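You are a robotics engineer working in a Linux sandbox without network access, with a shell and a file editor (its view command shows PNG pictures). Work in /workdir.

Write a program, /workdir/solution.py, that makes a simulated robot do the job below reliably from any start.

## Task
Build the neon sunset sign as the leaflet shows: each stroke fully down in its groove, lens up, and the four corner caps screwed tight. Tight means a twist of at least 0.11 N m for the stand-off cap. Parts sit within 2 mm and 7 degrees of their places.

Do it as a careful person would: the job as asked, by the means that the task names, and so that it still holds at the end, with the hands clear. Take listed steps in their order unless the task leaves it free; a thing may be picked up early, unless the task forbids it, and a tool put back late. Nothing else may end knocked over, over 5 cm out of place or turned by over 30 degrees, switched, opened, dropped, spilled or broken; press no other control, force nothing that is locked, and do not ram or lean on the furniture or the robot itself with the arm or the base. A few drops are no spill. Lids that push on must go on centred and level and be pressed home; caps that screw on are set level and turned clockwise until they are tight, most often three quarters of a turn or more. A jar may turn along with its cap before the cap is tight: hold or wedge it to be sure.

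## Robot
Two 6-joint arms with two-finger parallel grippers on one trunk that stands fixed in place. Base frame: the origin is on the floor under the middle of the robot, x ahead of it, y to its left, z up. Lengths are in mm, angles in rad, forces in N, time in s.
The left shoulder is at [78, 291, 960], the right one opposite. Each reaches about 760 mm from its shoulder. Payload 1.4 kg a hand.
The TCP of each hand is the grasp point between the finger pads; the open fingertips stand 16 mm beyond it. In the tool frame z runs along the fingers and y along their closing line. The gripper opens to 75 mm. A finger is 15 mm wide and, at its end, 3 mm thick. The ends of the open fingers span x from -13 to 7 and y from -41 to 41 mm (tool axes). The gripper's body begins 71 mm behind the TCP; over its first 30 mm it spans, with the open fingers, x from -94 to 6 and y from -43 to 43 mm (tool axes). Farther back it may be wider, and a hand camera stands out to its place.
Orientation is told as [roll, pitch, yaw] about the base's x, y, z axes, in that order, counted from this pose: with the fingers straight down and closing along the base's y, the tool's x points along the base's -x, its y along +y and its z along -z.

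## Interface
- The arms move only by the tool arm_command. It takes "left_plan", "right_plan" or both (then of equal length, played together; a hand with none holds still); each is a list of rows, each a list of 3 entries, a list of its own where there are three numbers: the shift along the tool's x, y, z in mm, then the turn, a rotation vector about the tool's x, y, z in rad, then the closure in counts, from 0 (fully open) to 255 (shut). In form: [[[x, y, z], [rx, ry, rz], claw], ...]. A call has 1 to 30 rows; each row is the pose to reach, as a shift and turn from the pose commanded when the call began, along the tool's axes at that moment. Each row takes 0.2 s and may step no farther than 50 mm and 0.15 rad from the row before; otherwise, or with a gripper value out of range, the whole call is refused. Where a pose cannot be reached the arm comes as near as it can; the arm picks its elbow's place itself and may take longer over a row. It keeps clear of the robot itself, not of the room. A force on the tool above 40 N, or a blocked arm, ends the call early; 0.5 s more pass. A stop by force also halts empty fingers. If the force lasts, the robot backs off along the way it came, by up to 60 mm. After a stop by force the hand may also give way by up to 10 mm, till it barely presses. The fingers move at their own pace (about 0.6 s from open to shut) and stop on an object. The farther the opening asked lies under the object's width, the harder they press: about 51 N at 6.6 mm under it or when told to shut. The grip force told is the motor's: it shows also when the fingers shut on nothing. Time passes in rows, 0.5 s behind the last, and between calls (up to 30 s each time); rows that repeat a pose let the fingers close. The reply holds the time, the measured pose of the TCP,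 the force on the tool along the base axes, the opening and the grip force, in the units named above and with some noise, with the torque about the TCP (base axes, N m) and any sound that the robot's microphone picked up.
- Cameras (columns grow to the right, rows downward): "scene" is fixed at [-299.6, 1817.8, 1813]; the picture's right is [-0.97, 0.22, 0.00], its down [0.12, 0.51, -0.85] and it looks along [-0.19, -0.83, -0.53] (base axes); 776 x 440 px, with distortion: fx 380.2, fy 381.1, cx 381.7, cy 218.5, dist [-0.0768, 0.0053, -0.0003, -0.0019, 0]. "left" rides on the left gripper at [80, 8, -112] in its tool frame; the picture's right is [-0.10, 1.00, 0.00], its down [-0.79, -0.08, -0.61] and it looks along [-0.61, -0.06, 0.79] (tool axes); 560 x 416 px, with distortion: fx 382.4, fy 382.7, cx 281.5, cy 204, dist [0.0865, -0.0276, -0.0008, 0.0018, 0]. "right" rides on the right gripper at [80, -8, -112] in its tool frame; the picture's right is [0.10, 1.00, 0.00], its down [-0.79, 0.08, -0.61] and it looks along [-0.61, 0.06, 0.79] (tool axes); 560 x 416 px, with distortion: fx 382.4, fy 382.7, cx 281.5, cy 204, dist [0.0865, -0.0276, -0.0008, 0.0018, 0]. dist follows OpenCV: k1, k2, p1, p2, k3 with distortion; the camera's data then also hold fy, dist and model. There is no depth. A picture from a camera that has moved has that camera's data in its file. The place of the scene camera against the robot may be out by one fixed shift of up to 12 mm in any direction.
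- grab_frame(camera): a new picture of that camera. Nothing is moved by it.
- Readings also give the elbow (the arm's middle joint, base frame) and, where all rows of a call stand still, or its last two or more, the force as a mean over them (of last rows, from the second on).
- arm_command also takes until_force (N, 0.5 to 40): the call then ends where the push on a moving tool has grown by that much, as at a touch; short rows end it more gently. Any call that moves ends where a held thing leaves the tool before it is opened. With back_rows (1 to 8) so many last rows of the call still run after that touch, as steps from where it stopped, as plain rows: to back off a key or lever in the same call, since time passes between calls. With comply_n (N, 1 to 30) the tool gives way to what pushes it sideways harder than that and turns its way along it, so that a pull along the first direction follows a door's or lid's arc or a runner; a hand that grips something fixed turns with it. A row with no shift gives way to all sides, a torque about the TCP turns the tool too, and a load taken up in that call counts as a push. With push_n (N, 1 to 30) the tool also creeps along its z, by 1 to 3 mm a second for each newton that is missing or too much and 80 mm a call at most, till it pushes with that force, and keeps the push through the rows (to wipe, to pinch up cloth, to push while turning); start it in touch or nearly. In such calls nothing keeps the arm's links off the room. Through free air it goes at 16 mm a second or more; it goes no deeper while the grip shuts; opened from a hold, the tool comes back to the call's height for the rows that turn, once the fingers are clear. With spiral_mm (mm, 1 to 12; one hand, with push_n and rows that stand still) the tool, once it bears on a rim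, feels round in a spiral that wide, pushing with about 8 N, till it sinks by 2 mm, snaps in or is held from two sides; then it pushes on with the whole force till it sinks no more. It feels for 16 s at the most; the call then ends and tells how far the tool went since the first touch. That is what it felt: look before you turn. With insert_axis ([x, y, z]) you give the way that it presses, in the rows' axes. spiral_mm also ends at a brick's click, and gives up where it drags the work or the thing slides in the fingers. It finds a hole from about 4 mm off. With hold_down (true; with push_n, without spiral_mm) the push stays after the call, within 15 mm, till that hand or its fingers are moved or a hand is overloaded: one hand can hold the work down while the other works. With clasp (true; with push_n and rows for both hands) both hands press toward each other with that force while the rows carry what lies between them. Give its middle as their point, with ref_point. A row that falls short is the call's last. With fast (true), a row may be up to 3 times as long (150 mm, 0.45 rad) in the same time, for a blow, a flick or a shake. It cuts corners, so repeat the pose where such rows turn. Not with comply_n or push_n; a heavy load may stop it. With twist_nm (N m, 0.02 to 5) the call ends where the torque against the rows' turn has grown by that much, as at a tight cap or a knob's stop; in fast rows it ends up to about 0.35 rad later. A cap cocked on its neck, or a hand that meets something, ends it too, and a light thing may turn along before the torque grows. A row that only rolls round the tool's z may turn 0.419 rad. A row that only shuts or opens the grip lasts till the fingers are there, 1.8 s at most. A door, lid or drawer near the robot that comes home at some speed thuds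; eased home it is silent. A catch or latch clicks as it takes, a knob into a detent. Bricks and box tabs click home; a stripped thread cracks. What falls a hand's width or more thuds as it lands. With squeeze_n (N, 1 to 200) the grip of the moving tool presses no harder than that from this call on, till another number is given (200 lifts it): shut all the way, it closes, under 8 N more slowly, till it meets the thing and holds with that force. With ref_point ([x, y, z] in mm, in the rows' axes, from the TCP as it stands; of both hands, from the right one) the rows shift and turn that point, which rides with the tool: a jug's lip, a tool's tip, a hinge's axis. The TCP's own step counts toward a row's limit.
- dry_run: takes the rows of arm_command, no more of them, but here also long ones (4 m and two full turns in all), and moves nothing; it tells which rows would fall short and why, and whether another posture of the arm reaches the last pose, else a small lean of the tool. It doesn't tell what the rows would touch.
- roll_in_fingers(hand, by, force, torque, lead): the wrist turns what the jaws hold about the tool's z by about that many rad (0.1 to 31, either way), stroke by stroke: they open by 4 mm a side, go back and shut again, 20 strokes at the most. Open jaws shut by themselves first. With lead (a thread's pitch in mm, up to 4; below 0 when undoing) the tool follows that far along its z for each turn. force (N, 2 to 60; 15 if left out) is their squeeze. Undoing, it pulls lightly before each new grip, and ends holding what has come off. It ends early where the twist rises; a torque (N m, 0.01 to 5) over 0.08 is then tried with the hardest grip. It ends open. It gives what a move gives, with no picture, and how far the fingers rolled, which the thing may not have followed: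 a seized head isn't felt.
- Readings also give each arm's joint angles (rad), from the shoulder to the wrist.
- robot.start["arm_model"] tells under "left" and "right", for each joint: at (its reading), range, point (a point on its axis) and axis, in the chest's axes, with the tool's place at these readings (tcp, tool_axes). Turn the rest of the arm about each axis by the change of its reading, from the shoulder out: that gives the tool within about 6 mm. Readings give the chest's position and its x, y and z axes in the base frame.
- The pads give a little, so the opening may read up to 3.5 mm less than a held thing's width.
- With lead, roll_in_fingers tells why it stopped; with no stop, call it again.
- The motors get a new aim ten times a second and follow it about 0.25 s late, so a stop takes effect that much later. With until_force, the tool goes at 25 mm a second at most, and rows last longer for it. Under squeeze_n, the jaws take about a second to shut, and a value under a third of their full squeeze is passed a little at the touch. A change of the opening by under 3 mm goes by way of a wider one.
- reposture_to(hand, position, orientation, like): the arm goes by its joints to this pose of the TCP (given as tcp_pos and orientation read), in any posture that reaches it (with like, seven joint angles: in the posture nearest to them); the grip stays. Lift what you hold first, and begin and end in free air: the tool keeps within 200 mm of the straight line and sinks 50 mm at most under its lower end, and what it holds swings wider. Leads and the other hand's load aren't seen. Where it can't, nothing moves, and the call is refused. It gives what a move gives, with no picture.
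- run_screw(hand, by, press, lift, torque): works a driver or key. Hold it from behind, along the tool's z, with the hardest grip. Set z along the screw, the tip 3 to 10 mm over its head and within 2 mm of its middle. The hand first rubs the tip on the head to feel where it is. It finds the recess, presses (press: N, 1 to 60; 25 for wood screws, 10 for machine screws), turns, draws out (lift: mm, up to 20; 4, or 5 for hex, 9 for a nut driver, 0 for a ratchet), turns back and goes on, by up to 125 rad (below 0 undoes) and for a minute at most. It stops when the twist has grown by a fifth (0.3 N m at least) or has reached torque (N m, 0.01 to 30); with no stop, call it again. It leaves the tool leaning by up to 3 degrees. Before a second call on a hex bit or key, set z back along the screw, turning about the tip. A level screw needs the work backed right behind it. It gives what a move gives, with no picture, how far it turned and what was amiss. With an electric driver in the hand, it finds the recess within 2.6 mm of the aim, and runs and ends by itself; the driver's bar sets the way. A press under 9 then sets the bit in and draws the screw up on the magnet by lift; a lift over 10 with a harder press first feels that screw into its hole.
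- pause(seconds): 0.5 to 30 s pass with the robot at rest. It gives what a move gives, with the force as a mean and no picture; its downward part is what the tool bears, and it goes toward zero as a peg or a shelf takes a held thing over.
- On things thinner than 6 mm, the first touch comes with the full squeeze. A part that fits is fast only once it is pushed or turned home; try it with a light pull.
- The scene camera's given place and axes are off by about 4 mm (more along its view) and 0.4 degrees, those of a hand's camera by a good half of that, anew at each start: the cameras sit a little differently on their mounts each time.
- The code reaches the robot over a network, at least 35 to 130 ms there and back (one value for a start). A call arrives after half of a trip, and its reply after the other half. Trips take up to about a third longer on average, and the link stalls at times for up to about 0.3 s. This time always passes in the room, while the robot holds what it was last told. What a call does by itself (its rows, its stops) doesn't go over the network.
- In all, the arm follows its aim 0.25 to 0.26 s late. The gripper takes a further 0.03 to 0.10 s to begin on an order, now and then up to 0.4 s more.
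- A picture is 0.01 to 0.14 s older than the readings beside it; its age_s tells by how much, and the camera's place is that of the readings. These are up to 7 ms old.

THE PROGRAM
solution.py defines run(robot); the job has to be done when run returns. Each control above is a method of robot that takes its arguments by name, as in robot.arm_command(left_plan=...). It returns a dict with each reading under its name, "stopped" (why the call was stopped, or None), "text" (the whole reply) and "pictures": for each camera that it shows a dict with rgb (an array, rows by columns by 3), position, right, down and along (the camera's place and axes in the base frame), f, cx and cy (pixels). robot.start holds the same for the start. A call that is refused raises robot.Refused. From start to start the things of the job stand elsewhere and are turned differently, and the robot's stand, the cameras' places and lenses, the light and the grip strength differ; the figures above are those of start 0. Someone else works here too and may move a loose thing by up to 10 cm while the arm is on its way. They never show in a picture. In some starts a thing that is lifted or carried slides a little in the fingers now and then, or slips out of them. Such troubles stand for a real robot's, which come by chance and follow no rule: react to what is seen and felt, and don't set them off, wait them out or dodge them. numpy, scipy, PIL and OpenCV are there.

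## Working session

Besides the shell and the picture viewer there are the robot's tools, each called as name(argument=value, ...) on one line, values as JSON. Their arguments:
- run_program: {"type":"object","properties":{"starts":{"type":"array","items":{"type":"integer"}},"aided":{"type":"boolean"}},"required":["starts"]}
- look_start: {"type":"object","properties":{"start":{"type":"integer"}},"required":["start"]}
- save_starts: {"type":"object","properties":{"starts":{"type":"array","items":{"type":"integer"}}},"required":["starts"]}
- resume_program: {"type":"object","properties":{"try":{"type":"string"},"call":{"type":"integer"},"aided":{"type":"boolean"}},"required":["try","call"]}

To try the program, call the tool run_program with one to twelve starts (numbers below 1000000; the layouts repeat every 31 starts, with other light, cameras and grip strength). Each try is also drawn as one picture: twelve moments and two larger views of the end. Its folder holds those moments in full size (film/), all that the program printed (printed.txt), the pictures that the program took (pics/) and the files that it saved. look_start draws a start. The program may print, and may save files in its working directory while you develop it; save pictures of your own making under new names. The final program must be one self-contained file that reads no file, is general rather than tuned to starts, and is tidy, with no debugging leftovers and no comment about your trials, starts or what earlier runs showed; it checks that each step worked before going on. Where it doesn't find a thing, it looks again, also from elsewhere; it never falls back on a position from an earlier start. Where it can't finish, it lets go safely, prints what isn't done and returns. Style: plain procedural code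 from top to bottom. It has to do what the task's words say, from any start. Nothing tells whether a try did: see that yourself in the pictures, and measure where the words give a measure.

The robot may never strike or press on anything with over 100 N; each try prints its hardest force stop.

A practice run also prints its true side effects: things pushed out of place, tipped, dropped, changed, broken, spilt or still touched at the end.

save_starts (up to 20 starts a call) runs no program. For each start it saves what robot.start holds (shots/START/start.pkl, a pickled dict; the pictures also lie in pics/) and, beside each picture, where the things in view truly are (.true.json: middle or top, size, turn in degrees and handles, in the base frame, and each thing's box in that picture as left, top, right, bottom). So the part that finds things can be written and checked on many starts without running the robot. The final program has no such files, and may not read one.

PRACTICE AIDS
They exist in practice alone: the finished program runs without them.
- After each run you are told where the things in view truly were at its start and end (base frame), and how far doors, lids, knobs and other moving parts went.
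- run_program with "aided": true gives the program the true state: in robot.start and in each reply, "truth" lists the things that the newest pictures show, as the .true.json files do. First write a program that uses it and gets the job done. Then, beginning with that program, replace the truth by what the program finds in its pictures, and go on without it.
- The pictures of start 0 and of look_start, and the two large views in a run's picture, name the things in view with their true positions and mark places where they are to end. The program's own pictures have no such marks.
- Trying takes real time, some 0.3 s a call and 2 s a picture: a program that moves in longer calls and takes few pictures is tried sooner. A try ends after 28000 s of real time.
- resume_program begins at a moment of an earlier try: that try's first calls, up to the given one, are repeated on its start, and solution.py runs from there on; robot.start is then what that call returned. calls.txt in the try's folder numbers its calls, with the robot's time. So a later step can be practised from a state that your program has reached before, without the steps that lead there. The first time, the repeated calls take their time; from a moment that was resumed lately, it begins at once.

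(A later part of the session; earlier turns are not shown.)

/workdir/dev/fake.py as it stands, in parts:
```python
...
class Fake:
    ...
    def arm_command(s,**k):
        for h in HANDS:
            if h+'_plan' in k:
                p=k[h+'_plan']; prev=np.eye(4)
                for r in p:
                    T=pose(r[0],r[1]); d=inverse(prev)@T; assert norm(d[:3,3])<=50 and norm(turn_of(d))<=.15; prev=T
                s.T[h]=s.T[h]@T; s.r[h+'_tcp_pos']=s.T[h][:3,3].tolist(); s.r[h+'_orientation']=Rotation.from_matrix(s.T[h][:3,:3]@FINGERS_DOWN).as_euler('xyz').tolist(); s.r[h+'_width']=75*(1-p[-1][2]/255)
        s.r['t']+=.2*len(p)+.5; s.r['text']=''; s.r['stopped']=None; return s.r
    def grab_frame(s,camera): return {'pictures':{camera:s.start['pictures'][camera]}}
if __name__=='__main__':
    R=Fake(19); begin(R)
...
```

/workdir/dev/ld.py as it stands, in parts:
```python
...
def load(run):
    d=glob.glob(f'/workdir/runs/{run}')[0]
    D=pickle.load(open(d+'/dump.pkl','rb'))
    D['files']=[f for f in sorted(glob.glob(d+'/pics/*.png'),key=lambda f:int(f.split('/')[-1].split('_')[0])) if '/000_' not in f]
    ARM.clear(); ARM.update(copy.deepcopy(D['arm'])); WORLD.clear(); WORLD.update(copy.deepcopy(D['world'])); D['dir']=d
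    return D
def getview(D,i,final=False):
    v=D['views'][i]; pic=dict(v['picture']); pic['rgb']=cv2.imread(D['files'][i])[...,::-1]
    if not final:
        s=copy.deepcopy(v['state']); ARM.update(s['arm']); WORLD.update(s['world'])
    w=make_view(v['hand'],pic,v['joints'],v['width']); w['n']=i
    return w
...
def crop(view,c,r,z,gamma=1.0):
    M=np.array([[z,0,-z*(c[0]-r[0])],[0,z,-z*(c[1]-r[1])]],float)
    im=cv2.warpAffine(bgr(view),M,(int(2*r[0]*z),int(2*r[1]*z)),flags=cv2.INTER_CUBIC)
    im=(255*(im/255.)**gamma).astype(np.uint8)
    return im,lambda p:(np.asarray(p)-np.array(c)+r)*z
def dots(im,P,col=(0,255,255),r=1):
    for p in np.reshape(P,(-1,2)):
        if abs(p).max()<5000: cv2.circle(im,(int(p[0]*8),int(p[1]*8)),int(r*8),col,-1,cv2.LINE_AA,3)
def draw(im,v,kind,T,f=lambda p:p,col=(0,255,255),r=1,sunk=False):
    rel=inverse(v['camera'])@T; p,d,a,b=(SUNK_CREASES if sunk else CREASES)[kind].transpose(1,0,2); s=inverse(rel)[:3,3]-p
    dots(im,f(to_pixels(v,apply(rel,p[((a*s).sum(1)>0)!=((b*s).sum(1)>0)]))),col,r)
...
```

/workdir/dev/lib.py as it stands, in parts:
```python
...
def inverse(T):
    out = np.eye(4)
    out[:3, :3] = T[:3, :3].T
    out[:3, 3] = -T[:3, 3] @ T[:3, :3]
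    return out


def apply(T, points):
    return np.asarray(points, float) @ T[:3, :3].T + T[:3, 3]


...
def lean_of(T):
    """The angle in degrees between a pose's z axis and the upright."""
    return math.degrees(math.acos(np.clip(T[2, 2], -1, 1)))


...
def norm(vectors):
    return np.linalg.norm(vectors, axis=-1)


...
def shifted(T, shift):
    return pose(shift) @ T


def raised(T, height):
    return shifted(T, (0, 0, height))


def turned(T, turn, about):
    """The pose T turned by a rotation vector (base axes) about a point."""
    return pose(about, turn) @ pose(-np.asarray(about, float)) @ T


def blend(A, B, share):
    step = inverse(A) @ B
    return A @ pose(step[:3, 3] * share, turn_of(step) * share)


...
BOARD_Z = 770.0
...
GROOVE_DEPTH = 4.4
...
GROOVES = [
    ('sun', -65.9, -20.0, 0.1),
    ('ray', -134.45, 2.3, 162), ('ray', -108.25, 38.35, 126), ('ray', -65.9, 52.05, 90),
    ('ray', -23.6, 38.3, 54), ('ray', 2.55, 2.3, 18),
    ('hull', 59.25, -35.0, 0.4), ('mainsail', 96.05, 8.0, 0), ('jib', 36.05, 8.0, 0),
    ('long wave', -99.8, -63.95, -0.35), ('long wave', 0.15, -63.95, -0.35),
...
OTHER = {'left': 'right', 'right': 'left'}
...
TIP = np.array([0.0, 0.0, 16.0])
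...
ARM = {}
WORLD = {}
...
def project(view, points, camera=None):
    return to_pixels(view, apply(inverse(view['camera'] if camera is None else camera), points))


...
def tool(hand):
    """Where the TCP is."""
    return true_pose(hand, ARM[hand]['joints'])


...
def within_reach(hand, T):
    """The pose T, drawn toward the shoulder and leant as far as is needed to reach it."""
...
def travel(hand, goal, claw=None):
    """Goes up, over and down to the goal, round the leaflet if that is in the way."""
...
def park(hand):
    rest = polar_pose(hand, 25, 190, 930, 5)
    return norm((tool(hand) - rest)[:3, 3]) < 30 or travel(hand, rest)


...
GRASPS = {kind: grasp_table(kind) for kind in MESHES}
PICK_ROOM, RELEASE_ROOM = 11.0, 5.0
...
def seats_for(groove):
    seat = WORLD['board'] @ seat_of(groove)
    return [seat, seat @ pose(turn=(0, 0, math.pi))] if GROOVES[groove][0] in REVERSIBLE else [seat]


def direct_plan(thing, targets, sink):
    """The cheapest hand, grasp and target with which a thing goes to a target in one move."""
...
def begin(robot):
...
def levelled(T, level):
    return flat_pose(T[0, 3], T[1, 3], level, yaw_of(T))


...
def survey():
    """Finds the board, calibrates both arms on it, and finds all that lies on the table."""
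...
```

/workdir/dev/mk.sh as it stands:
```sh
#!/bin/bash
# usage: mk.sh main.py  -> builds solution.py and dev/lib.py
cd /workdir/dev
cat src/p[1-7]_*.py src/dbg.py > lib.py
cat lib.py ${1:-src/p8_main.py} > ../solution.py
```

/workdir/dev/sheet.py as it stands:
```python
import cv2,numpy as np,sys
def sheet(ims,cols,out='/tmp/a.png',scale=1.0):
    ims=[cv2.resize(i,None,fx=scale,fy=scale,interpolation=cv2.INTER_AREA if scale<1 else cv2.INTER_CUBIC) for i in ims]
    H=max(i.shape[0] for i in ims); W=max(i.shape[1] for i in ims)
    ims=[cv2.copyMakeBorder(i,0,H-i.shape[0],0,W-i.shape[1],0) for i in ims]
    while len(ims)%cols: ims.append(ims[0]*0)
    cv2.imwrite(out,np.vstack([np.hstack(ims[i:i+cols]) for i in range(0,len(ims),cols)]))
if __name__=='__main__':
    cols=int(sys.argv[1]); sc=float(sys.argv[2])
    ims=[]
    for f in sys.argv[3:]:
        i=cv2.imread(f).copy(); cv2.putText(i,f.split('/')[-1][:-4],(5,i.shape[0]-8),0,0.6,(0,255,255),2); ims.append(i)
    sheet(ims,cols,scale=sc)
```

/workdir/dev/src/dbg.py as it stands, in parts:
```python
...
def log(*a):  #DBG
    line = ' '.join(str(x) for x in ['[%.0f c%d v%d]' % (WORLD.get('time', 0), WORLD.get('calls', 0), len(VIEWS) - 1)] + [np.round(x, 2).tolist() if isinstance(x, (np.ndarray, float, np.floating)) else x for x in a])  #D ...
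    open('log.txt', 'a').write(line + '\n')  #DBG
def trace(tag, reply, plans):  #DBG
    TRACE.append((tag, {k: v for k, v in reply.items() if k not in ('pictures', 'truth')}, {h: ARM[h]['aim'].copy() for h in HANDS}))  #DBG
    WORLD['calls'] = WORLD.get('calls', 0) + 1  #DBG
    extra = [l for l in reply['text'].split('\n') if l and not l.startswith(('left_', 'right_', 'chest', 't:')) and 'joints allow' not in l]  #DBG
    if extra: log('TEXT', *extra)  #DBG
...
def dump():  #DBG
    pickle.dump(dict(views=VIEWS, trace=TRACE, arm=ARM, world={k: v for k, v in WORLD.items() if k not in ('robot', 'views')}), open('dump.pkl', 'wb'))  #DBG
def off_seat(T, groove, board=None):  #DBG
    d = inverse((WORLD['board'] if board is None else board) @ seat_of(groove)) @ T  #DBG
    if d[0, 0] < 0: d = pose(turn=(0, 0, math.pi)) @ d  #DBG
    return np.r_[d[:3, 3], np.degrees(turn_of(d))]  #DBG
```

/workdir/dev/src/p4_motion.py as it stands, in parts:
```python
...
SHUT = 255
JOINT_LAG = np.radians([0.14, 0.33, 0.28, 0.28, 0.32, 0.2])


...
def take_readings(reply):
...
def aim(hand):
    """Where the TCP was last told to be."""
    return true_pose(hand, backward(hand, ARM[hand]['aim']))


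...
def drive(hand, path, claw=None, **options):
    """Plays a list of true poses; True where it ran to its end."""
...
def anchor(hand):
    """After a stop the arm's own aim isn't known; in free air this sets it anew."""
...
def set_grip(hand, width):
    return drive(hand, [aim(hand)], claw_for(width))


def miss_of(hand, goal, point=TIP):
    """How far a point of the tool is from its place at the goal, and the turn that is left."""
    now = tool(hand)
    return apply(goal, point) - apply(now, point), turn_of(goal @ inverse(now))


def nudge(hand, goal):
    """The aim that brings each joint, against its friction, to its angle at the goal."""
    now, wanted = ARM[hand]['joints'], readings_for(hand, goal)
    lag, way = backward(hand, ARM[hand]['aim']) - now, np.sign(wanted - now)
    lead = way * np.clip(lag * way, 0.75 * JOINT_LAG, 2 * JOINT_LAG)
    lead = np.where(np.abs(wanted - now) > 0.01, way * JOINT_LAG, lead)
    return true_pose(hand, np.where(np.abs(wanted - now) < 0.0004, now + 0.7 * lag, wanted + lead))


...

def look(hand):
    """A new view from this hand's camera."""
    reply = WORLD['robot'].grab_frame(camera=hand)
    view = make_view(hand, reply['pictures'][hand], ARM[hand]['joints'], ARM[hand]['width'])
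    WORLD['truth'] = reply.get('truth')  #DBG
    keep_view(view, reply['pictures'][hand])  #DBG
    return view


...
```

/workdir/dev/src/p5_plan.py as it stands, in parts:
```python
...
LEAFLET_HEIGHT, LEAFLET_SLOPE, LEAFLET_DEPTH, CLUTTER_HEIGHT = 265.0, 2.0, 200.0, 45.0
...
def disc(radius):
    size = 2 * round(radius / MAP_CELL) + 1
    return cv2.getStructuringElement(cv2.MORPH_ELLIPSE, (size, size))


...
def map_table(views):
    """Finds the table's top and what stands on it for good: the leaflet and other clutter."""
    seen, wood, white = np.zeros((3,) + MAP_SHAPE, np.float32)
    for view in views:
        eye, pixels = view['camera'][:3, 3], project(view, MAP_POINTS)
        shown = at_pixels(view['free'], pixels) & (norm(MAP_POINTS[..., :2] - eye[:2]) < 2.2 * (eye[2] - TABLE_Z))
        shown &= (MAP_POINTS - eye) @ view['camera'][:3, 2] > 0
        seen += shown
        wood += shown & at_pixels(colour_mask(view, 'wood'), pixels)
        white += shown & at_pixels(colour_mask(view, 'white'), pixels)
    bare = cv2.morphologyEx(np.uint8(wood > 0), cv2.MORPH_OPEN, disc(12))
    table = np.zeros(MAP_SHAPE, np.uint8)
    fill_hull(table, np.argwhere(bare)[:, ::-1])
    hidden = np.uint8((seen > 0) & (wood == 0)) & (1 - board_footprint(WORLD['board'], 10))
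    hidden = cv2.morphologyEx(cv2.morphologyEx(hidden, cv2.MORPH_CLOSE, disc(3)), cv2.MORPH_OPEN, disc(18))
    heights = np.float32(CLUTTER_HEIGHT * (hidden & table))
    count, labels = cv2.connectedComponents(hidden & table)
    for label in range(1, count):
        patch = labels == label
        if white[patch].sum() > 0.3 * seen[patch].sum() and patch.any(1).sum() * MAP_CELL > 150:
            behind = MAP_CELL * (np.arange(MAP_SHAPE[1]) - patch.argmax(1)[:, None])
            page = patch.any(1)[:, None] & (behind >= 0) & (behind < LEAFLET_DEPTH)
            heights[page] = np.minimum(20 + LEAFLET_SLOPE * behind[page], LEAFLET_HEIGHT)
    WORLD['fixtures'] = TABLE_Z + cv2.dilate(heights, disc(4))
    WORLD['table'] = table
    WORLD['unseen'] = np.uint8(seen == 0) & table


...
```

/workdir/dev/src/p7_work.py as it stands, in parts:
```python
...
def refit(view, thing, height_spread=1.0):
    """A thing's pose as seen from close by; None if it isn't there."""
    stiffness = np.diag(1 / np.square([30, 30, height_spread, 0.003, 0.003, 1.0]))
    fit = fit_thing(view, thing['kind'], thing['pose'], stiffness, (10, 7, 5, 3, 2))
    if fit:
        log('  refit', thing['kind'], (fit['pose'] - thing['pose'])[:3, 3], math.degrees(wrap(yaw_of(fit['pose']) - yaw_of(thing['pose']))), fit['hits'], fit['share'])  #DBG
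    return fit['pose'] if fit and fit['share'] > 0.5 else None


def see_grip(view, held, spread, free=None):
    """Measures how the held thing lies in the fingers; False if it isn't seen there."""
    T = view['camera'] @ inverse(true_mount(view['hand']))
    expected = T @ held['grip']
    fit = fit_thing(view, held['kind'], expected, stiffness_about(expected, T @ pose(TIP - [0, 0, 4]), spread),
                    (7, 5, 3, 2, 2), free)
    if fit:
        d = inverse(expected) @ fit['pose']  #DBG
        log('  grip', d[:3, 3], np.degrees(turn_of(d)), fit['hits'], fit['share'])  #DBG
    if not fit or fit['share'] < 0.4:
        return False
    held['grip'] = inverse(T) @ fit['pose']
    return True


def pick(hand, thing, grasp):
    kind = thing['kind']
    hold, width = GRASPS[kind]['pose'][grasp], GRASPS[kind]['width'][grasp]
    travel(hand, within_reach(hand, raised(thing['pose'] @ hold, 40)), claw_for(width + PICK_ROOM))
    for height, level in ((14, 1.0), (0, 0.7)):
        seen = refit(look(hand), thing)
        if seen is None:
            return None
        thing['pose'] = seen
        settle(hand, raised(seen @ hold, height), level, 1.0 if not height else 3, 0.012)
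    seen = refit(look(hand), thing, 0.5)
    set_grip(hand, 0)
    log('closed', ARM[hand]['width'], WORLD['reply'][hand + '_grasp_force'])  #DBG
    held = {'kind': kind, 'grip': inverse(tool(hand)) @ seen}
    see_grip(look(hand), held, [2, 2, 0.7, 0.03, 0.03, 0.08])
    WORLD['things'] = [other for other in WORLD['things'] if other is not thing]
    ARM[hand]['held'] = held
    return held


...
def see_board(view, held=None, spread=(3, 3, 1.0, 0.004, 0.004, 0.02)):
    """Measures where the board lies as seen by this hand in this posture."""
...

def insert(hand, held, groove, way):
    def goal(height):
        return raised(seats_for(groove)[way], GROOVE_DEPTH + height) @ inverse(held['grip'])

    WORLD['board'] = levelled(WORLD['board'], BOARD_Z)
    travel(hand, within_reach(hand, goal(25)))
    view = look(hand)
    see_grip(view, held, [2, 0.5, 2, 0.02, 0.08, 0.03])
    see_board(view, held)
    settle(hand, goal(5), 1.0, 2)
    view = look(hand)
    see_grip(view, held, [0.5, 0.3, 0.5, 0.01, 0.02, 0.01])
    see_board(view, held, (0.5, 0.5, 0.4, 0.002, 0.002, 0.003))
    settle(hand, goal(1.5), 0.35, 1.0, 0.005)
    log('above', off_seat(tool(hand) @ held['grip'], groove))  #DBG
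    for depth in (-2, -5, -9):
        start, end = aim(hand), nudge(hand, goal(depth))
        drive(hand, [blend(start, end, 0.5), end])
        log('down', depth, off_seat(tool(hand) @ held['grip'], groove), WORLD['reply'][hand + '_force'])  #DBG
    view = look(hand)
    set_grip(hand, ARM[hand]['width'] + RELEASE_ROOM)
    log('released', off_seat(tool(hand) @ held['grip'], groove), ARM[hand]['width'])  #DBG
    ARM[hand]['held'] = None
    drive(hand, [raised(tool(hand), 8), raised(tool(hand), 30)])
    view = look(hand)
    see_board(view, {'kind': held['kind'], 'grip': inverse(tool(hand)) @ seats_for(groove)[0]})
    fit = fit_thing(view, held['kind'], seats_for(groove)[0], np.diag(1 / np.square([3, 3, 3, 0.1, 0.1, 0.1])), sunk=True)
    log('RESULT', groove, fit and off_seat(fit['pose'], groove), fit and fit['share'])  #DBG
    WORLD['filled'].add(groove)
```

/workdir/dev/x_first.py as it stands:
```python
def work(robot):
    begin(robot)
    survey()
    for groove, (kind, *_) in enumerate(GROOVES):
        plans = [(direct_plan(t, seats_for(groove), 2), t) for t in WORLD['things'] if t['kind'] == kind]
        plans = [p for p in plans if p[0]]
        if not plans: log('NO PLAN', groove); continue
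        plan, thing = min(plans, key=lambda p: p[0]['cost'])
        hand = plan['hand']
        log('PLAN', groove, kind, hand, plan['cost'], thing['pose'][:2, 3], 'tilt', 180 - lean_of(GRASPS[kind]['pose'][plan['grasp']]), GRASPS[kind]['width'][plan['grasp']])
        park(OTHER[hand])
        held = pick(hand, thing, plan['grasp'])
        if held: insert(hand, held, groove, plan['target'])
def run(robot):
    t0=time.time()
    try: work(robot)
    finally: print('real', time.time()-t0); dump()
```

View /tmp/a.png

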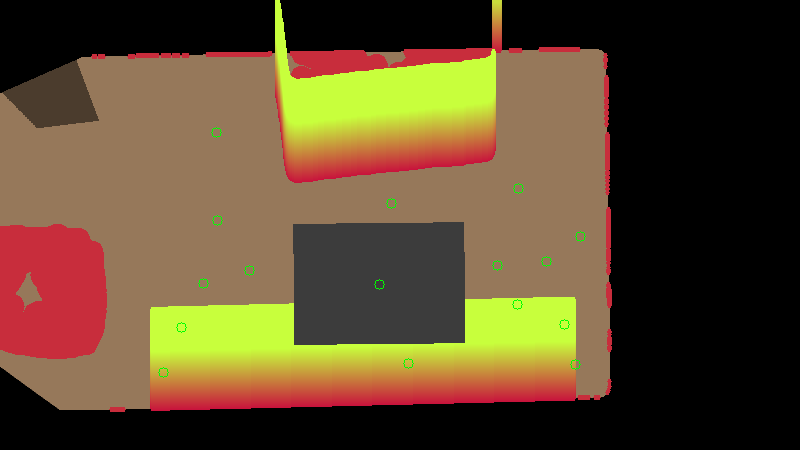

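```bash
cd /workdir/dev; python - <<'E'
s=open('src/p5_plan.py').read()
s=s.replace("""    hidden = cv2.morphologyEx(cv2.morphologyEx(hidden, cv2.MORPH_CLOSE, disc(3)), cv2.MORPH_OPEN, disc(18))
    heights = np.float32(CLUTTER_HEIGHT * (hidden & table))
    count, labels = cv2.connectedComponents(hidden & table)
""","""    hidden = cv2.morphologyEx(cv2.morphologyEx(hidden, cv2.MORPH_CLOSE, disc(3)) & table, cv2.MORPH_OPEN, disc(18))
    heights = np.float32(CLUTTER_HEIGHT * hidden)
    count, labels = cv2.connectedComponents(hidden)
""")
open('src/p5_plan.py','w').write(s)
E
./mk.sh x_first.py; grep -v -e settle -e TEXT -e STOPPED -e 'board [lr]' ../runs/011_start24/log.txt | cut -c1-170 | sed -n 3,200p | grep -e PLAN -e refit -e RESULT -e closed; grep -v -e settle -e TEXT -e STOPPED -e 'board [lr]' ../runs/011_start3/log.txt | cut -c1-170 | tail -8
```

```text
[89 c90 v22] PLAN 0 sun left 0.92 [625.43, 352.7] tilt 22.0 8.0
[100 c95 v23]   refit sun [0.17, -0.84, -0.57] -0.13 108 0.97
[102 c97 v24]   refit sun [0.12, 0.13, -0.32] -0.02 84 0.9
[107 c104 v25]   refit sun [1.02, 0.07, 0.67] 0.14 67 0.76
[108 c105 v25] closed 7.6 59.3
[129 c128 v30] RESULT 0 [0.27, -0.36, 0.38, 0.0, -0.1, -0.15] 0.84
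[129 c128 v30] PLAN 1 ray left 0.19 [434.93, 87.9] tilt 8.0 8.0
[134 c133 v31]   refit ray [1.23, 2.04, 0.32] -0.09 50 1.0
[137 c137 v32]   refit ray [-0.05, 0.11, 0.78] 0.14 50 1.0
[143 c144 v33]   refit ray [-0.23, 0.53, -0.11] -0.2 49 0.98
[144 c145 v33] closed 7.0 58.9
[162 c164 v38] RESULT 1 [-1.08, 2.22, 1.99, 3.28, -1.28, 4.17] 0.62
[162 c164 v38] PLAN 2 ray right 0.34 [410.97, -405.14] tilt 15.0 8.0
[168 c169 v39]   refit ray [-0.29, -0.52, 0.01] -5.02 14 0.93
[176 c176 v40]   refit ray [4.42, 4.68, 0.34] 5.01 47 0.94
[182 c183 v41]   refit ray [-1.11, -0.31, 0.03] -0.09 36 0.86
[184 c184 v41] closed 6.9 59.6
[204 c207 v46] RESULT 2 None None
[204 c207 v46] PLAN 3 ray left 0.82 [389.02, 184.44] tilt 29.0 8.0
[212 c210 v47]   refit ray [0.53, -1.07, 0.12] -1.25 46 0.92
[214 c213 v48]   refit ray [-0.33, -0.81, -0.3] -0.47 40 0.8
[215 c215 v49]   refit ray [0.34, 0.5, 0.11] 0.5 34 0.68
[216 c216 v49] closed 6.6 58.6
[235 c237 v54] RESULT 3 None None
[235 c237 v54] PLAN 4 ray right 2.03 [671.87, -242.78] tilt 35.0 34.0
[243 c240 v55] PLAN 5 ray right 2.05 [671.87, -242.78] tilt 35.0 34.0
[244 c242 v56] NO PLAN 6
[244 c242 v56] NO PLAN 7
[244 c242 v56] PLAN 8 jib right 0.13 [411.72, -479.53] tilt 8.0 8.0
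[250 c245 v57]   refit jib [1.54, -5.39, 1.14] -0.13 76 0.93
[251 c247 v58]   refit jib [-0.06, -0.13, 0.38] 0.26 89 0.9
[253 c250 v59]   refit jib [0.57, 0.13, 0.2] -0.08 75 0.84
[254 c251 v59] closed 7.1 59.1
[271 c271 v64] RESULT 8 [-0.39, -0.93, 1.7, -0.61, 0.12, 0.27] 0.89
[271 c271 v64] PLAN 9 long wave left 0.15 [481.97, 158.73] tilt 8.0 8.0
[278 c274 v65]   refit long wave [0.53, 0.6, -0.53] 0.14 72 0.82
[283 c280 v66]   refit long wave [0.27, -1.44, -0.04] -0.31 54 0.76
[288 c287 v67]   refit long wave [-0.06, 0.98, 0.05] -0.3 44 0.62
[289 c288 v67] closed 7.0 59.5
[300 c301 v72] RESULT 9 [-0.75, -0.54, 3.59, -2.39, -1.36, 0.91] 0.91
[300 c301 v72] PLAN 10 long wave left 0.43 [550.63, 244.97] tilt 22.0 8.0
[303 c303 v73]   refit long wave [-0.73, -3.99, -0.48] -0.55 60 0.76
[304 c305 v74]   refit long wave [0.32, 0.28, -0.05] -0.01 48 0.63
[310 c312 v75]   refit long wave [0.67, 1.01, 0.34] -0.14 44 0.59
[311 c313 v75] closed 6.8 59.2
[331 c336 v80] RESULT 10 [-1.31, -0.56, 1.82, -0.11, -0.21, -0.52] 0.88
[331 c336 v80] NO PLAN 11
[331 c336 v80] PLAN 12 short wave right 0.16 [313.85, -471.78] tilt 8.0 8.0
[339 c339 v81]   refit short wave [2.24, -7.45, -0.03] -0.26 48 0.96
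[341 c342 v82]   refit short wave [0.36, 0.35, 0.33] -0.15 47 0.94
[346 c349 v83]   refit short wave [0.08, -0.86, -0.1] 0.09 36 0.86
[347 c350 v83] closed 7.7 59.1
[369 c372 v88] RESULT 12 [0.69, 0.69, 0.72, 1.65, 0.51, 0.89] 0.76
[369 c372 v88] PLAN 13 short wave right 0.48 [298.85, 211.83] tilt 22.0 8.0
[371 c374 v89] NO PLAN 14
[371 c374 v89] PLAN 15 gull right 0.49 [296.37, -73.34] tilt 8.0 8.0
[374 c376 v90]   refit gull [-4.39, 8.16, -0.53] -1.37 44 0.72
[377 c379 v91]   refit gull [0.11, 1.96, -0.56] -1.68 44 0.72
[379 c382 v92]   refit gull [0.43, 0.16, -0.08] -1.1 36 0.64
[380 c383 v92] closed 6.9 58.7
[399 c403 v97] RESULT 15 [0.89, 1.01, 3.65, -0.05, 0.79, -2.71] 0.5
[343 c329 v94] released [0.51, -1.38, 1.42, -0.22, -0.22, 0.08] 12.0
[344 c331 v95]   board [-0.77, 0.46, 0.44] [-0.07, -0.05, 0.02] 142 0.62
[344 c331 v95] RESULT 10 [0.89, 0.48, 1.9, -1.61, -0.26, 0.45] 0.69
[344 c331 v95] PLAN 11 long wave left 0.85 [336.29, 265.6] tilt 29.0 8.0
[352 c335 v96]   refit long wave [4.06, 3.1, -0.04] 0.02 57 0.7
[354 c338 v97]   refit long wave [0.4, 0.31, -0.47] 0.21 38 0.53
[356 c340 v98]   refit long wave [0.86, 0.22, 0.22] -0.51 29 0.4
[357 c341 v98] closed 6.7 55.2
```

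```bash
cd /workdir/dev; cat > t16.py <<'E'
from ld import *
import sys
def panel(D,i,kind=None,T=None,r=(110,80),z=2.5):
    v=getview(D,i); h=v['hand']
    c=project(v,apply(tool(h),TIP)[None])[0]
    im,f=crop(v,c,r,z)
    cs,_=cv2.findContours(v['free'],cv2.RETR_LIST,cv2.CHAIN_APPROX_NONE)
    for k in cs: dots(im,f(k[::6,0].astype(float)),(255,0,255),0.7)
    held=ARM[h].get('held')
    if held: draw(im,v,held['kind'],tool(h)@held['grip'],f,r=0.8)
    for t in WORLD['things']:
        if norm((t['pose']-tool(h))[:2,3])<90: draw(im,v,t['kind'],t['pose'],f,r=0.8)
    cv2.putText(im,'v%d'%i,(5,im.shape[0]-8),0,0.7,(0,255,255),2)
    return im
if __name__=='__main__':
    D=load(sys.argv[1])
    sheet([panel(D,int(i)) for i in sys.argv[2:]],3,scale=0.9)
E
python t16.py 011_start3 91 92 94 95 97 98
```

```text
(no output)
```

View /tmp/a.png

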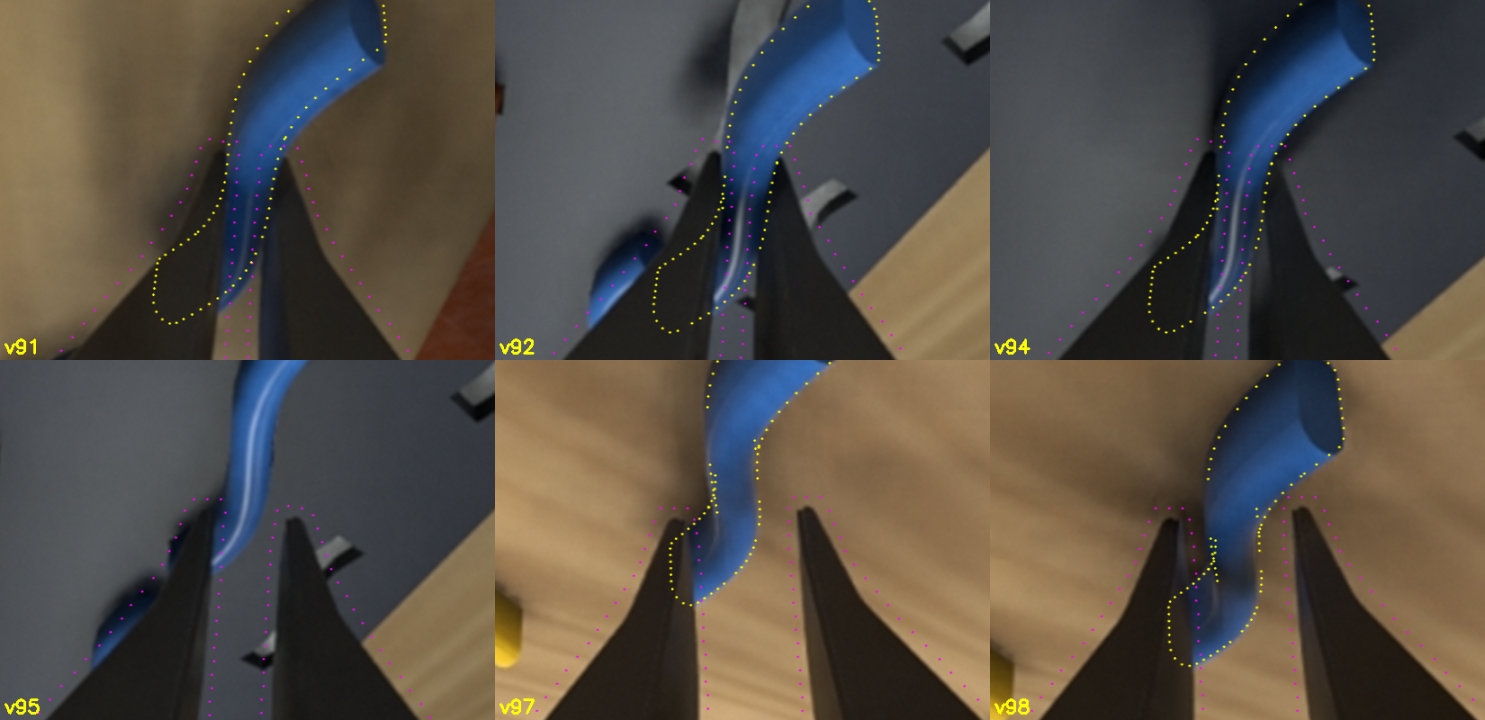

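```bash
cd /workdir/dev; python - <<'E'
s=open('src/p4_motion.py').read()
a=s.index('def nudge'); b=s.index('def look')
s=s[:a]+'''def corrected(hand, goal, gain=0.9):
    """The aim, moved by what the tool still lacks of the goal."""
    shift, twist = miss_of(hand, goal)
    start = aim(hand)
    return shifted(turned(start, gain * twist, apply(start, TIP)), gain * shift)


def settle(hand, goal, level, height, turn=0.012, tries=4):
    """Creeps up to a pose until it is within these distances of it, sideways and in height."""
    for attempt in range(tries + 1):
        shift, twist = miss_of(hand, goal)
        log('  settle', shift, np.degrees(twist))  #DBG
        if norm(shift[:2]) < level and abs(shift[2]) < height and norm(twist) < turn:
            return True
        if attempt == tries:
            return False
        start, end = aim(hand), goal if norm(shift) > 8 else corrected(hand, goal)
        shares = (0.45, 0.75, 0.92, 1) if norm(shift) > 8 else (0.6, 1, 1)
        if not drive(hand, [blend(start, end, share) for share in shares]):
            return False


'''+s[b:]
s=s.replace("JOINT_LAG = np.radians([0.14, 0.33, 0.28, 0.28, 0.32, 0.2])\n","")
open('src/p4_motion.py','w').write(s)
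s=open('src/p7_work.py').read()
s=s.replace("return fit['pose'] if fit and fit['share'] > 0.5 else None","return fit['pose'] if fit and fit['share'] > 0.35 else None")
s=s.replace("if not fit or fit['share'] < 0.4:","if not fit or fit['share'] < 0.3:")
s=s.replace("""    for height, level in ((14, 1.0), (0, 0.7)):""","""    for height, level in ((14, 2.0), (0, 1.3)):""")
s=s.replace("""level, 1.0 if not height else 3, 0.012)
    seen = refit(look(hand), thing, 0.5)
""","""level, 1.0 if not height else 4, 0.02)
""")
a=s.index('def insert')
s=s[:a]
open('src/p7_work.py','w').write(s)
s=open('src/dbg.py').read()
s+='''def true_near(place):  #DBG
    things = [t for t in WORLD.get('truth') or [] if 'board' not in t['name']]  #DBG
    t = min(things, key=lambda t: norm(np.array(t['centre']) - place), default=None)  #DBG
    return t and (t['name'], t['centre'], t.get('yaw'))  #DBG
'''
open('src/dbg.py','w').write(s)
E
cat > x_ins.py <<'E'
def still(hand, n, **o):
    arm=ARM[hand]
    reply=WORLD['robot'].arm_command(**{hand+'_plan':[[[0,0,0],[0,0,0],arm['claw']]]*n},**o)
    take_readings(reply); trace('still',reply,None); arm.update(aim=arm['read'],adrift=True)
    log('stopped',reply['stopped'])
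def insert(hand, held, groove, way, methods):
    def goal(height):
        return raised(seats_for(groove)[way], GROOVE_DEPTH + height) @ inverse(held['grip'])
    def where(): return off_seat(tool(hand) @ held['grip'], groove)
    WORLD['board'] = levelled(WORLD['board'], BOARD_Z)
    travel(hand, within_reach(hand, goal(20)))
    view = look(hand)
    see_grip(view, held, [2, 0.5, 2, 0.02, 0.08, 0.03])
    see_board(view, held)
    for n,m in enumerate(methods):
        if n:
            drive(hand,[raised(aim(hand),10),raised(aim(hand),22)]); anchor(hand)
            view = look(hand)
            see_grip(view, held, [1, 0.3, 1, 0.01, 0.04, 0.01])
            see_board(view, held, (2, 2, 0.4, 0.002, 0.002, 0.01))
        settle(hand, goal(2.5), 0.9, 1.5, 0.012, 4)
        above=where(); t0=WORLD['time']
        base=raised(aim(hand),GROOVE_DEPTH-above[2]); seat=seats_for(groove)[way]
        def at(x,y,z,yaw=0): return shifted(turned(base,(0,0,yaw),seat[:3,3]),seat[:3,:3]@[x,y,z])
        if m=='spiral':
            still(hand,2,push_n=6,spiral_mm=4,insert_axis=(aim(hand)[:3,:3].T@[0,0,-1]).tolist())
        elif m=='peck':
            r=np.linspace(0.5,3.5,24); a=np.arange(24)*2*math.pi/7
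            drive(hand,[at(0,0,-2)]+[at(r[i]*math.cos(a[i]),0.8*r[i]*math.sin(a[i]),-1 if i%2 else -6,0.012*math.sin(i*1.4)) for i in range(24)]+[at(0,0,-6),at(0,0,-9),at(0,0,-9)])
        elif m=='light':
            r=np.linspace(1,4,24); a=np.arange(24)*2*math.pi/7
            drive(hand,[at(0,0,-2)]+[at(r[i]*math.cos(a[i]),0.8*r[i]*math.sin(a[i]),-3.5,0.012*math.sin(i*1.4)) for i in range(24)]+[at(0,0,-6),at(0,0,-9),at(0,0,-9)])
        now=where(); f=WORLD['reply'][hand+'_force']
        view = look(hand)
        see_grip(view, held, [1, 0.3, 1, 0.01, 0.04, 0.01])
        see_board(view, held, (2, 2, 1.0, 0.004, 0.004, 0.01))
        log('TRY',m,GROOVES[groove][0],'above',above.round(1),'end',now.round(1),'seen',where().round(1),np.round(f),WORLD['time']-t0,true_near(seat[:3,3]))
    set_grip(hand, ARM[hand]['width'] + RELEASE_ROOM)
    ARM[hand]['held'] = None
    drive(hand, [raised(aim(hand), 12), raised(aim(hand), 40)])
    view = look(hand)
    log('RESULT', groove, true_near(seat[:3,3]))
    WORLD['filled'].add(groove)
def work(robot):
    begin(robot)
    survey()
    n=0
    for groove, (kind, *_) in enumerate(GROOVES):
        plans = [(direct_plan(t, seats_for(groove), 2), t) for t in WORLD['things'] if t['kind'] == kind]
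        plans = [p for p in plans if p[0]]
        if not plans: log('NO PLAN', groove); continue
        plan, thing = min(plans, key=lambda p: p[0]['cost'])
        hand = plan['hand']
        log('PLAN', groove, kind, hand, plan['cost'], thing['pose'][:2, 3], 'tilt', 180 - lean_of(GRASPS[kind]['pose'][plan['grasp']]), GRASPS[kind]['width'][plan['grasp']])
        park(OTHER[hand])
        held = pick(hand, thing, plan['grasp'])
        if held: insert(hand, held, groove, plan['target'], np.roll(['spiral','peck','light'],n)); n+=1
        if WORLD['time']>600: break
def run(robot):
    t0=time.time()
    try: work(robot)
    finally: print('real', time.time()-t0); dump()
E
./mk.sh x_ins.py; python fake.py | head -4
```

```text
[0.23, 0.23, 0.27, 0.36, 0.37, 0.35, 0.37, 0.32]
[0.23, 0.23, 0.27, 0.36, 0.37, 0.35, 0.37, 0.32]
34.599999999999994 {'sun': 374, 'ray': 88, 'hull': 286, 'mainsail': 506, 'jib': 264, 'long wave': 242, 'short wave': 66, 'gull': 88, 'cap': 264} [104, 180]
0 sun [0.9]
```

run_program(starts=[24,25,3,0], aided=true)

```text
start 24: the program ran to its end; ended at 605 s after 350 calls; force stops 0; side effects: none; picture: runs/013_start24/film.png
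truly, at the start (base frame, mm): grooved backboard middle [480.0, -110.0, 760.0], turned -90.0 degrees; neon sun middle [622.0, 368.0, 748.0], turned 16.0 degrees; neon ray middle [436.0, 98.0, 748.0], turned 94.0 degrees; neon ray middle [389.0, 193.0, 748.0], turned -62.0 degrees; neon ray middle [420.0, -398.0, 748.0], turned -127.0 degrees; neon ray middle [678.0, -230.0, 748.0], turned -71.0 degrees; neon ray middle [520.0, -320.0, 748.0], turned 60.0 degrees; neon hull middle [734.0, -465.0, 748.0], turned 175.0 degrees; neon mainsail middle [628.0, 130.0, 748.0], turned 121.0 degrees; neon jib middle [422.0, -471.0, 748.0], turned -152.0 degrees; long neon wave middle [549.0, 254.0, 748.0], turned -85.0 degrees; long neon wave middle [668.0, -377.0, 748.0], turned -106.0 degrees; long neon wave middle [482.0, 169.0, 748.0], turned -20.0 degrees; short neon wave middle [324.0, -466.0, 748.0], turned 75.0 degrees; short neon wave middle [298.0, 219.0, 748.0], turned -118.0 degrees; neon gull middle [299.0, -69.0, 748.0], turned 41.0 degrees
truly, at the end (base frame, mm): grooved backboard middle [480.0, -111.0, 760.0], turned -90.0 degrees; neon sun middle [483.0, -49.0, 779.0], turned -89.0 degrees; neon ray middle [483.0, 24.0, 774.0], turned -108.0 degrees; neon ray middle [389.0, 193.0, 748.0], turned -62.0 degrees; neon ray middle [678.0, -230.0, 748.0], turned -71.0 degrees; neon hull middle [443.0, -200.0, 779.0], turned -98.0 degrees; neon jib middle [520.0, -171.0, 779.0], turned -91.0 degrees; long neon wave middle [417.0, -111.0, 774.0], turned -89.0 degrees; long neon wave middle [668.0, -377.0, 748.0], turned -106.0 degrees; long neon wave middle [417.0, -15.0, 778.0], turned -88.0 degrees; short neon wave middle [383.0, -61.0, 774.0], turned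 -90.0 degrees; short neon wave middle [381.0, -159.0, 777.0], turned -88.0 degrees; neon gull middle [299.0, -69.0, 748.0], turned 41.0 degrees; neon gull middle [395.0, 126.0, 748.0], turned 94.0 degrees; stand-off cap middle [300.0, -303.0, 747.0], turned 88.0 degrees; folded teal t-shirt middle [472.0, 547.0, 771.0], turned -89.0 degrees
real 1633.3380994796753

start 25: the program ran to its end; ended at 602 s after 350 calls; force stops 0; side effects: none; picture: runs/013_start25/film.png
truly, at the start (base frame, mm): grooved backboard middle [430.0, 40.0, 760.0], turned -90.0 degrees; neon sun middle [558.0, 364.0, 748.0], turned -172.0 degrees; neon ray middle [433.0, 393.0, 748.0], turned -78.0 degrees; neon ray middle [593.0, 17.0, 748.0], turned 30.0 degrees; neon ray middle [527.0, -361.0, 748.0], turned -91.0 degrees; neon ray middle [469.0, -196.0, 748.0], turned 100.0 degrees; neon ray middle [622.0, -237.0, 748.0], turned 39.0 degrees; neon hull middle [477.0, -293.0, 748.0], turned 71.0 degrees; neon mainsail middle [734.0, 366.0, 748.0], turned -136.0 degrees; neon jib middle [390.0, -236.0, 748.0], turned -88.0 degrees; long neon wave middle [345.0, 437.0, 748.0], turned 110.0 degrees; long neon wave middle [271.0, -351.0, 748.0], turned 137.0 degrees; long neon wave middle [254.0, 473.0, 748.0], turned 49.0 degrees; short neon wave middle [273.0, -18.0, 748.0], turned 92.0 degrees; short neon wave middle [458.0, 301.0, 748.0], turned 123.0 degrees; neon gull middle [351.0, -329.0, 748.0], turned -112.0 degrees
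truly, at the end (base frame, mm): grooved backboard middle [431.0, 42.0, 760.0], turned -90.0 degrees; neon sun middle [429.0, 106.0, 779.0], turned -90.0 degrees; neon ray middle [434.0, 176.0, 774.0], turned -108.0 degrees; neon ray middle [593.0, 17.0, 748.0], turned 30.0 degrees; neon ray middle [468.0, 67.0, 776.0], turned -35.0 degrees; neon ray middle [469.0, 151.0, 774.0], turned 36.0 degrees; neon ray middle [433.0, 40.0, 774.0], turned 108.0 degrees; neon hull middle [406.0, -51.0, 774.0], turned -90.0 degrees; neon mainsail middle [734.0, 366.0, 748.0], turned -136.0 degrees; neon jib middle [468.0, -16.0, 774.0], turned -90.0 degrees; long neon wave middle [367.0, 142.0, 774.0], turned 90.0 degrees; long neon wave middle [271.0, -351.0, 748.0], turned 137.0 degrees; long neon wave middle [254.0, 473.0, 748.0], turned 49.0 degrees; short neon wave middle [273.0, -18.0, 748.0], turned 92.0 degrees; neon gull middle [351.0, -329.0, 748.0], turned -112.0 degrees; neon gull middle [258.0, 62.0, 748.0], turned -138.0 degrees
real 1429.7433664798737

start 3: the program ran to its end; ended at 660 s after 373 calls; force stops 0; side effects: sunset gull is still touched; picture: runs/013_start3/film.png
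truly, at the start (base frame, mm): grooved backboard middle [480.0, -60.0, 760.0], turned -90.0 degrees; neon sun middle [536.0, 348.0, 748.0], turned -64.0 degrees; neon ray middle [416.0, 265.0, 748.0], turned -117.0 degrees; neon ray middle [437.0, 215.0, 748.0], turned -128.0 degrees; neon ray middle [621.0, -264.0, 748.0], turned -121.0 degrees; neon ray middle [437.0, -445.0, 748.0], turned 25.0 degrees; neon hull middle [686.0, -393.0, 748.0], turned 57.0 degrees; neon mainsail middle [593.0, 229.0, 748.0], turned 13.0 degrees; neon jib middle [575.0, -380.0, 748.0], turned -105.0 degrees; long neon wave middle [336.0, 269.0, 748.0], turned -149.0 degrees; long neon wave middle [422.0, -314.0, 748.0], turned -2.0 degrees; long neon wave middle [295.0, 181.0, 748.0], turned -108.0 degrees; short neon wave middle [430.0, -269.0, 748.0], turned 179.0 degrees; neon gull middle [345.0, -446.0, 748.0], turned -128.0 degrees; neon gull middle [658.0, 103.0, 748.0], turned -57.0 degrees; stand-off cap middle [286.0, -106.0, 747.0], turned 171.0 degrees
truly, at the end (base frame, mm): grooved backboard middle [482.0, -58.0, 760.0], turned -90.0 degrees; neon sun middle [486.0, 8.0, 779.0], turned -88.0 degrees; neon ray middle [510.0, 66.0, 775.0], turned -147.0 degrees; neon ray middle [485.0, 76.0, 774.0], turned 72.0 degrees; neon ray middle [621.0, -264.0, 748.0], turned -121.0 degrees; neon ray middle [278.0, -158.0, 748.0], turned -169.0 degrees; neon ray middle [437.0, -445.0, 748.0], turned 25.0 degrees; neon hull middle [686.0, -393.0, 748.0], turned 57.0 degrees; neon mainsail middle [593.0, 229.0, 748.0], turned 13.0 degrees; neon jib middle [575.0, -380.0, 748.0], turned -105.0 degrees; long neon wave middle [418.0, -159.0, 776.0], turned 91.0 degrees; long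 neon wave middle [418.0, -58.0, 774.0], turned -90.0 degrees; short neon wave middle [384.0, -108.0, 774.0], turned 90.0 degrees; neon gull middle [568.0, 53.0, 777.0], turned -80.0 degrees; neon gull middle [658.0, 103.0, 748.0], turned -57.0 degrees; stand-off cap middle [286.0, -106.0, 747.0], turned 171.0 degrees
real 1651.8090777397156

start 0: the program ran to its end; ended at 665 s after 385 calls; force stops 0; side effects: none; picture: runs/013_start0/film.png
truly, at the start (base frame, mm): grooved backboard middle [498.0, -26.0, 760.0], turned -95.0 degrees; neon sun middle [485.0, 318.0, 748.0], turned 123.0 degrees; neon ray middle [432.0, 231.0, 748.0], turned -164.0 degrees; neon ray middle [346.0, 328.0, 748.0], turned -123.0 degrees; neon ray middle [341.0, -314.0, 748.0], turned 141.0 degrees; neon ray middle [396.0, -432.0, 748.0], turned 116.0 degrees; neon ray middle [322.0, -129.0, 748.0], turned -109.0 degrees; neon hull middle [475.0, -391.0, 748.0], turned -165.0 degrees; neon mainsail middle [698.0, 337.0, 748.0], turned 20.0 degrees; neon jib middle [431.0, -315.0, 748.0], turned -90.0 degrees; long neon wave middle [331.0, 227.0, 748.0], turned 41.0 degrees; long neon wave middle [654.0, -364.0, 748.0], turned 99.0 degrees; long neon wave middle [428.0, 419.0, 748.0], turned 50.0 degrees; short neon wave middle [620.0, 262.0, 748.0], turned 97.0 degrees; neon gull middle [574.0, -411.0, 748.0], turned 160.0 degrees; neon gull middle [317.0, 46.0, 748.0], turned 12.0 degrees
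truly, at the end (base frame, mm): grooved backboard middle [495.0, -24.0, 760.0], turned -95.0 degrees; neon sun middle [500.0, 42.0, 774.0], turned -95.0 degrees; neon ray middle [508.0, 109.0, 774.0], turned 67.0 degrees; neon ray middle [554.0, 43.0, 775.0], turned -180.0 degrees; neon ray middle [382.0, -245.0, 744.0], turned 109.0 degrees; neon ray middle [535.0, -4.0, 774.0], turned 139.0 degrees; neon ray middle [538.0, 86.0, 775.0], turned 33.0 degrees; neon hull middle [463.0, -115.0, 774.0], turned -95.0 degrees; neon mainsail middle [532.0, -152.0, 779.0], turned -94.0 degrees; long neon wave middle [331.0, 227.0, 748.0], turned 41.0 degrees; long neon wave middle [654.0, -364.0, 748.0], turned 99.0 degrees; long neon wave middle [438.0, 81.0, 775.0], turned -94.0 degrees; short neon wave middle [506.0, -301.0, 748.0], turned 131.0 degrees; short neon wave middle [620.0, 262.0, 748.0], turned 97.0 degrees; neon gull middle [317.0, 46.0, 748.0], turned 12.0 degrees; stand-off cap middle [566.0, 277.0, 747.0], turned -136.0 degrees
real 1665.4320545196533
```

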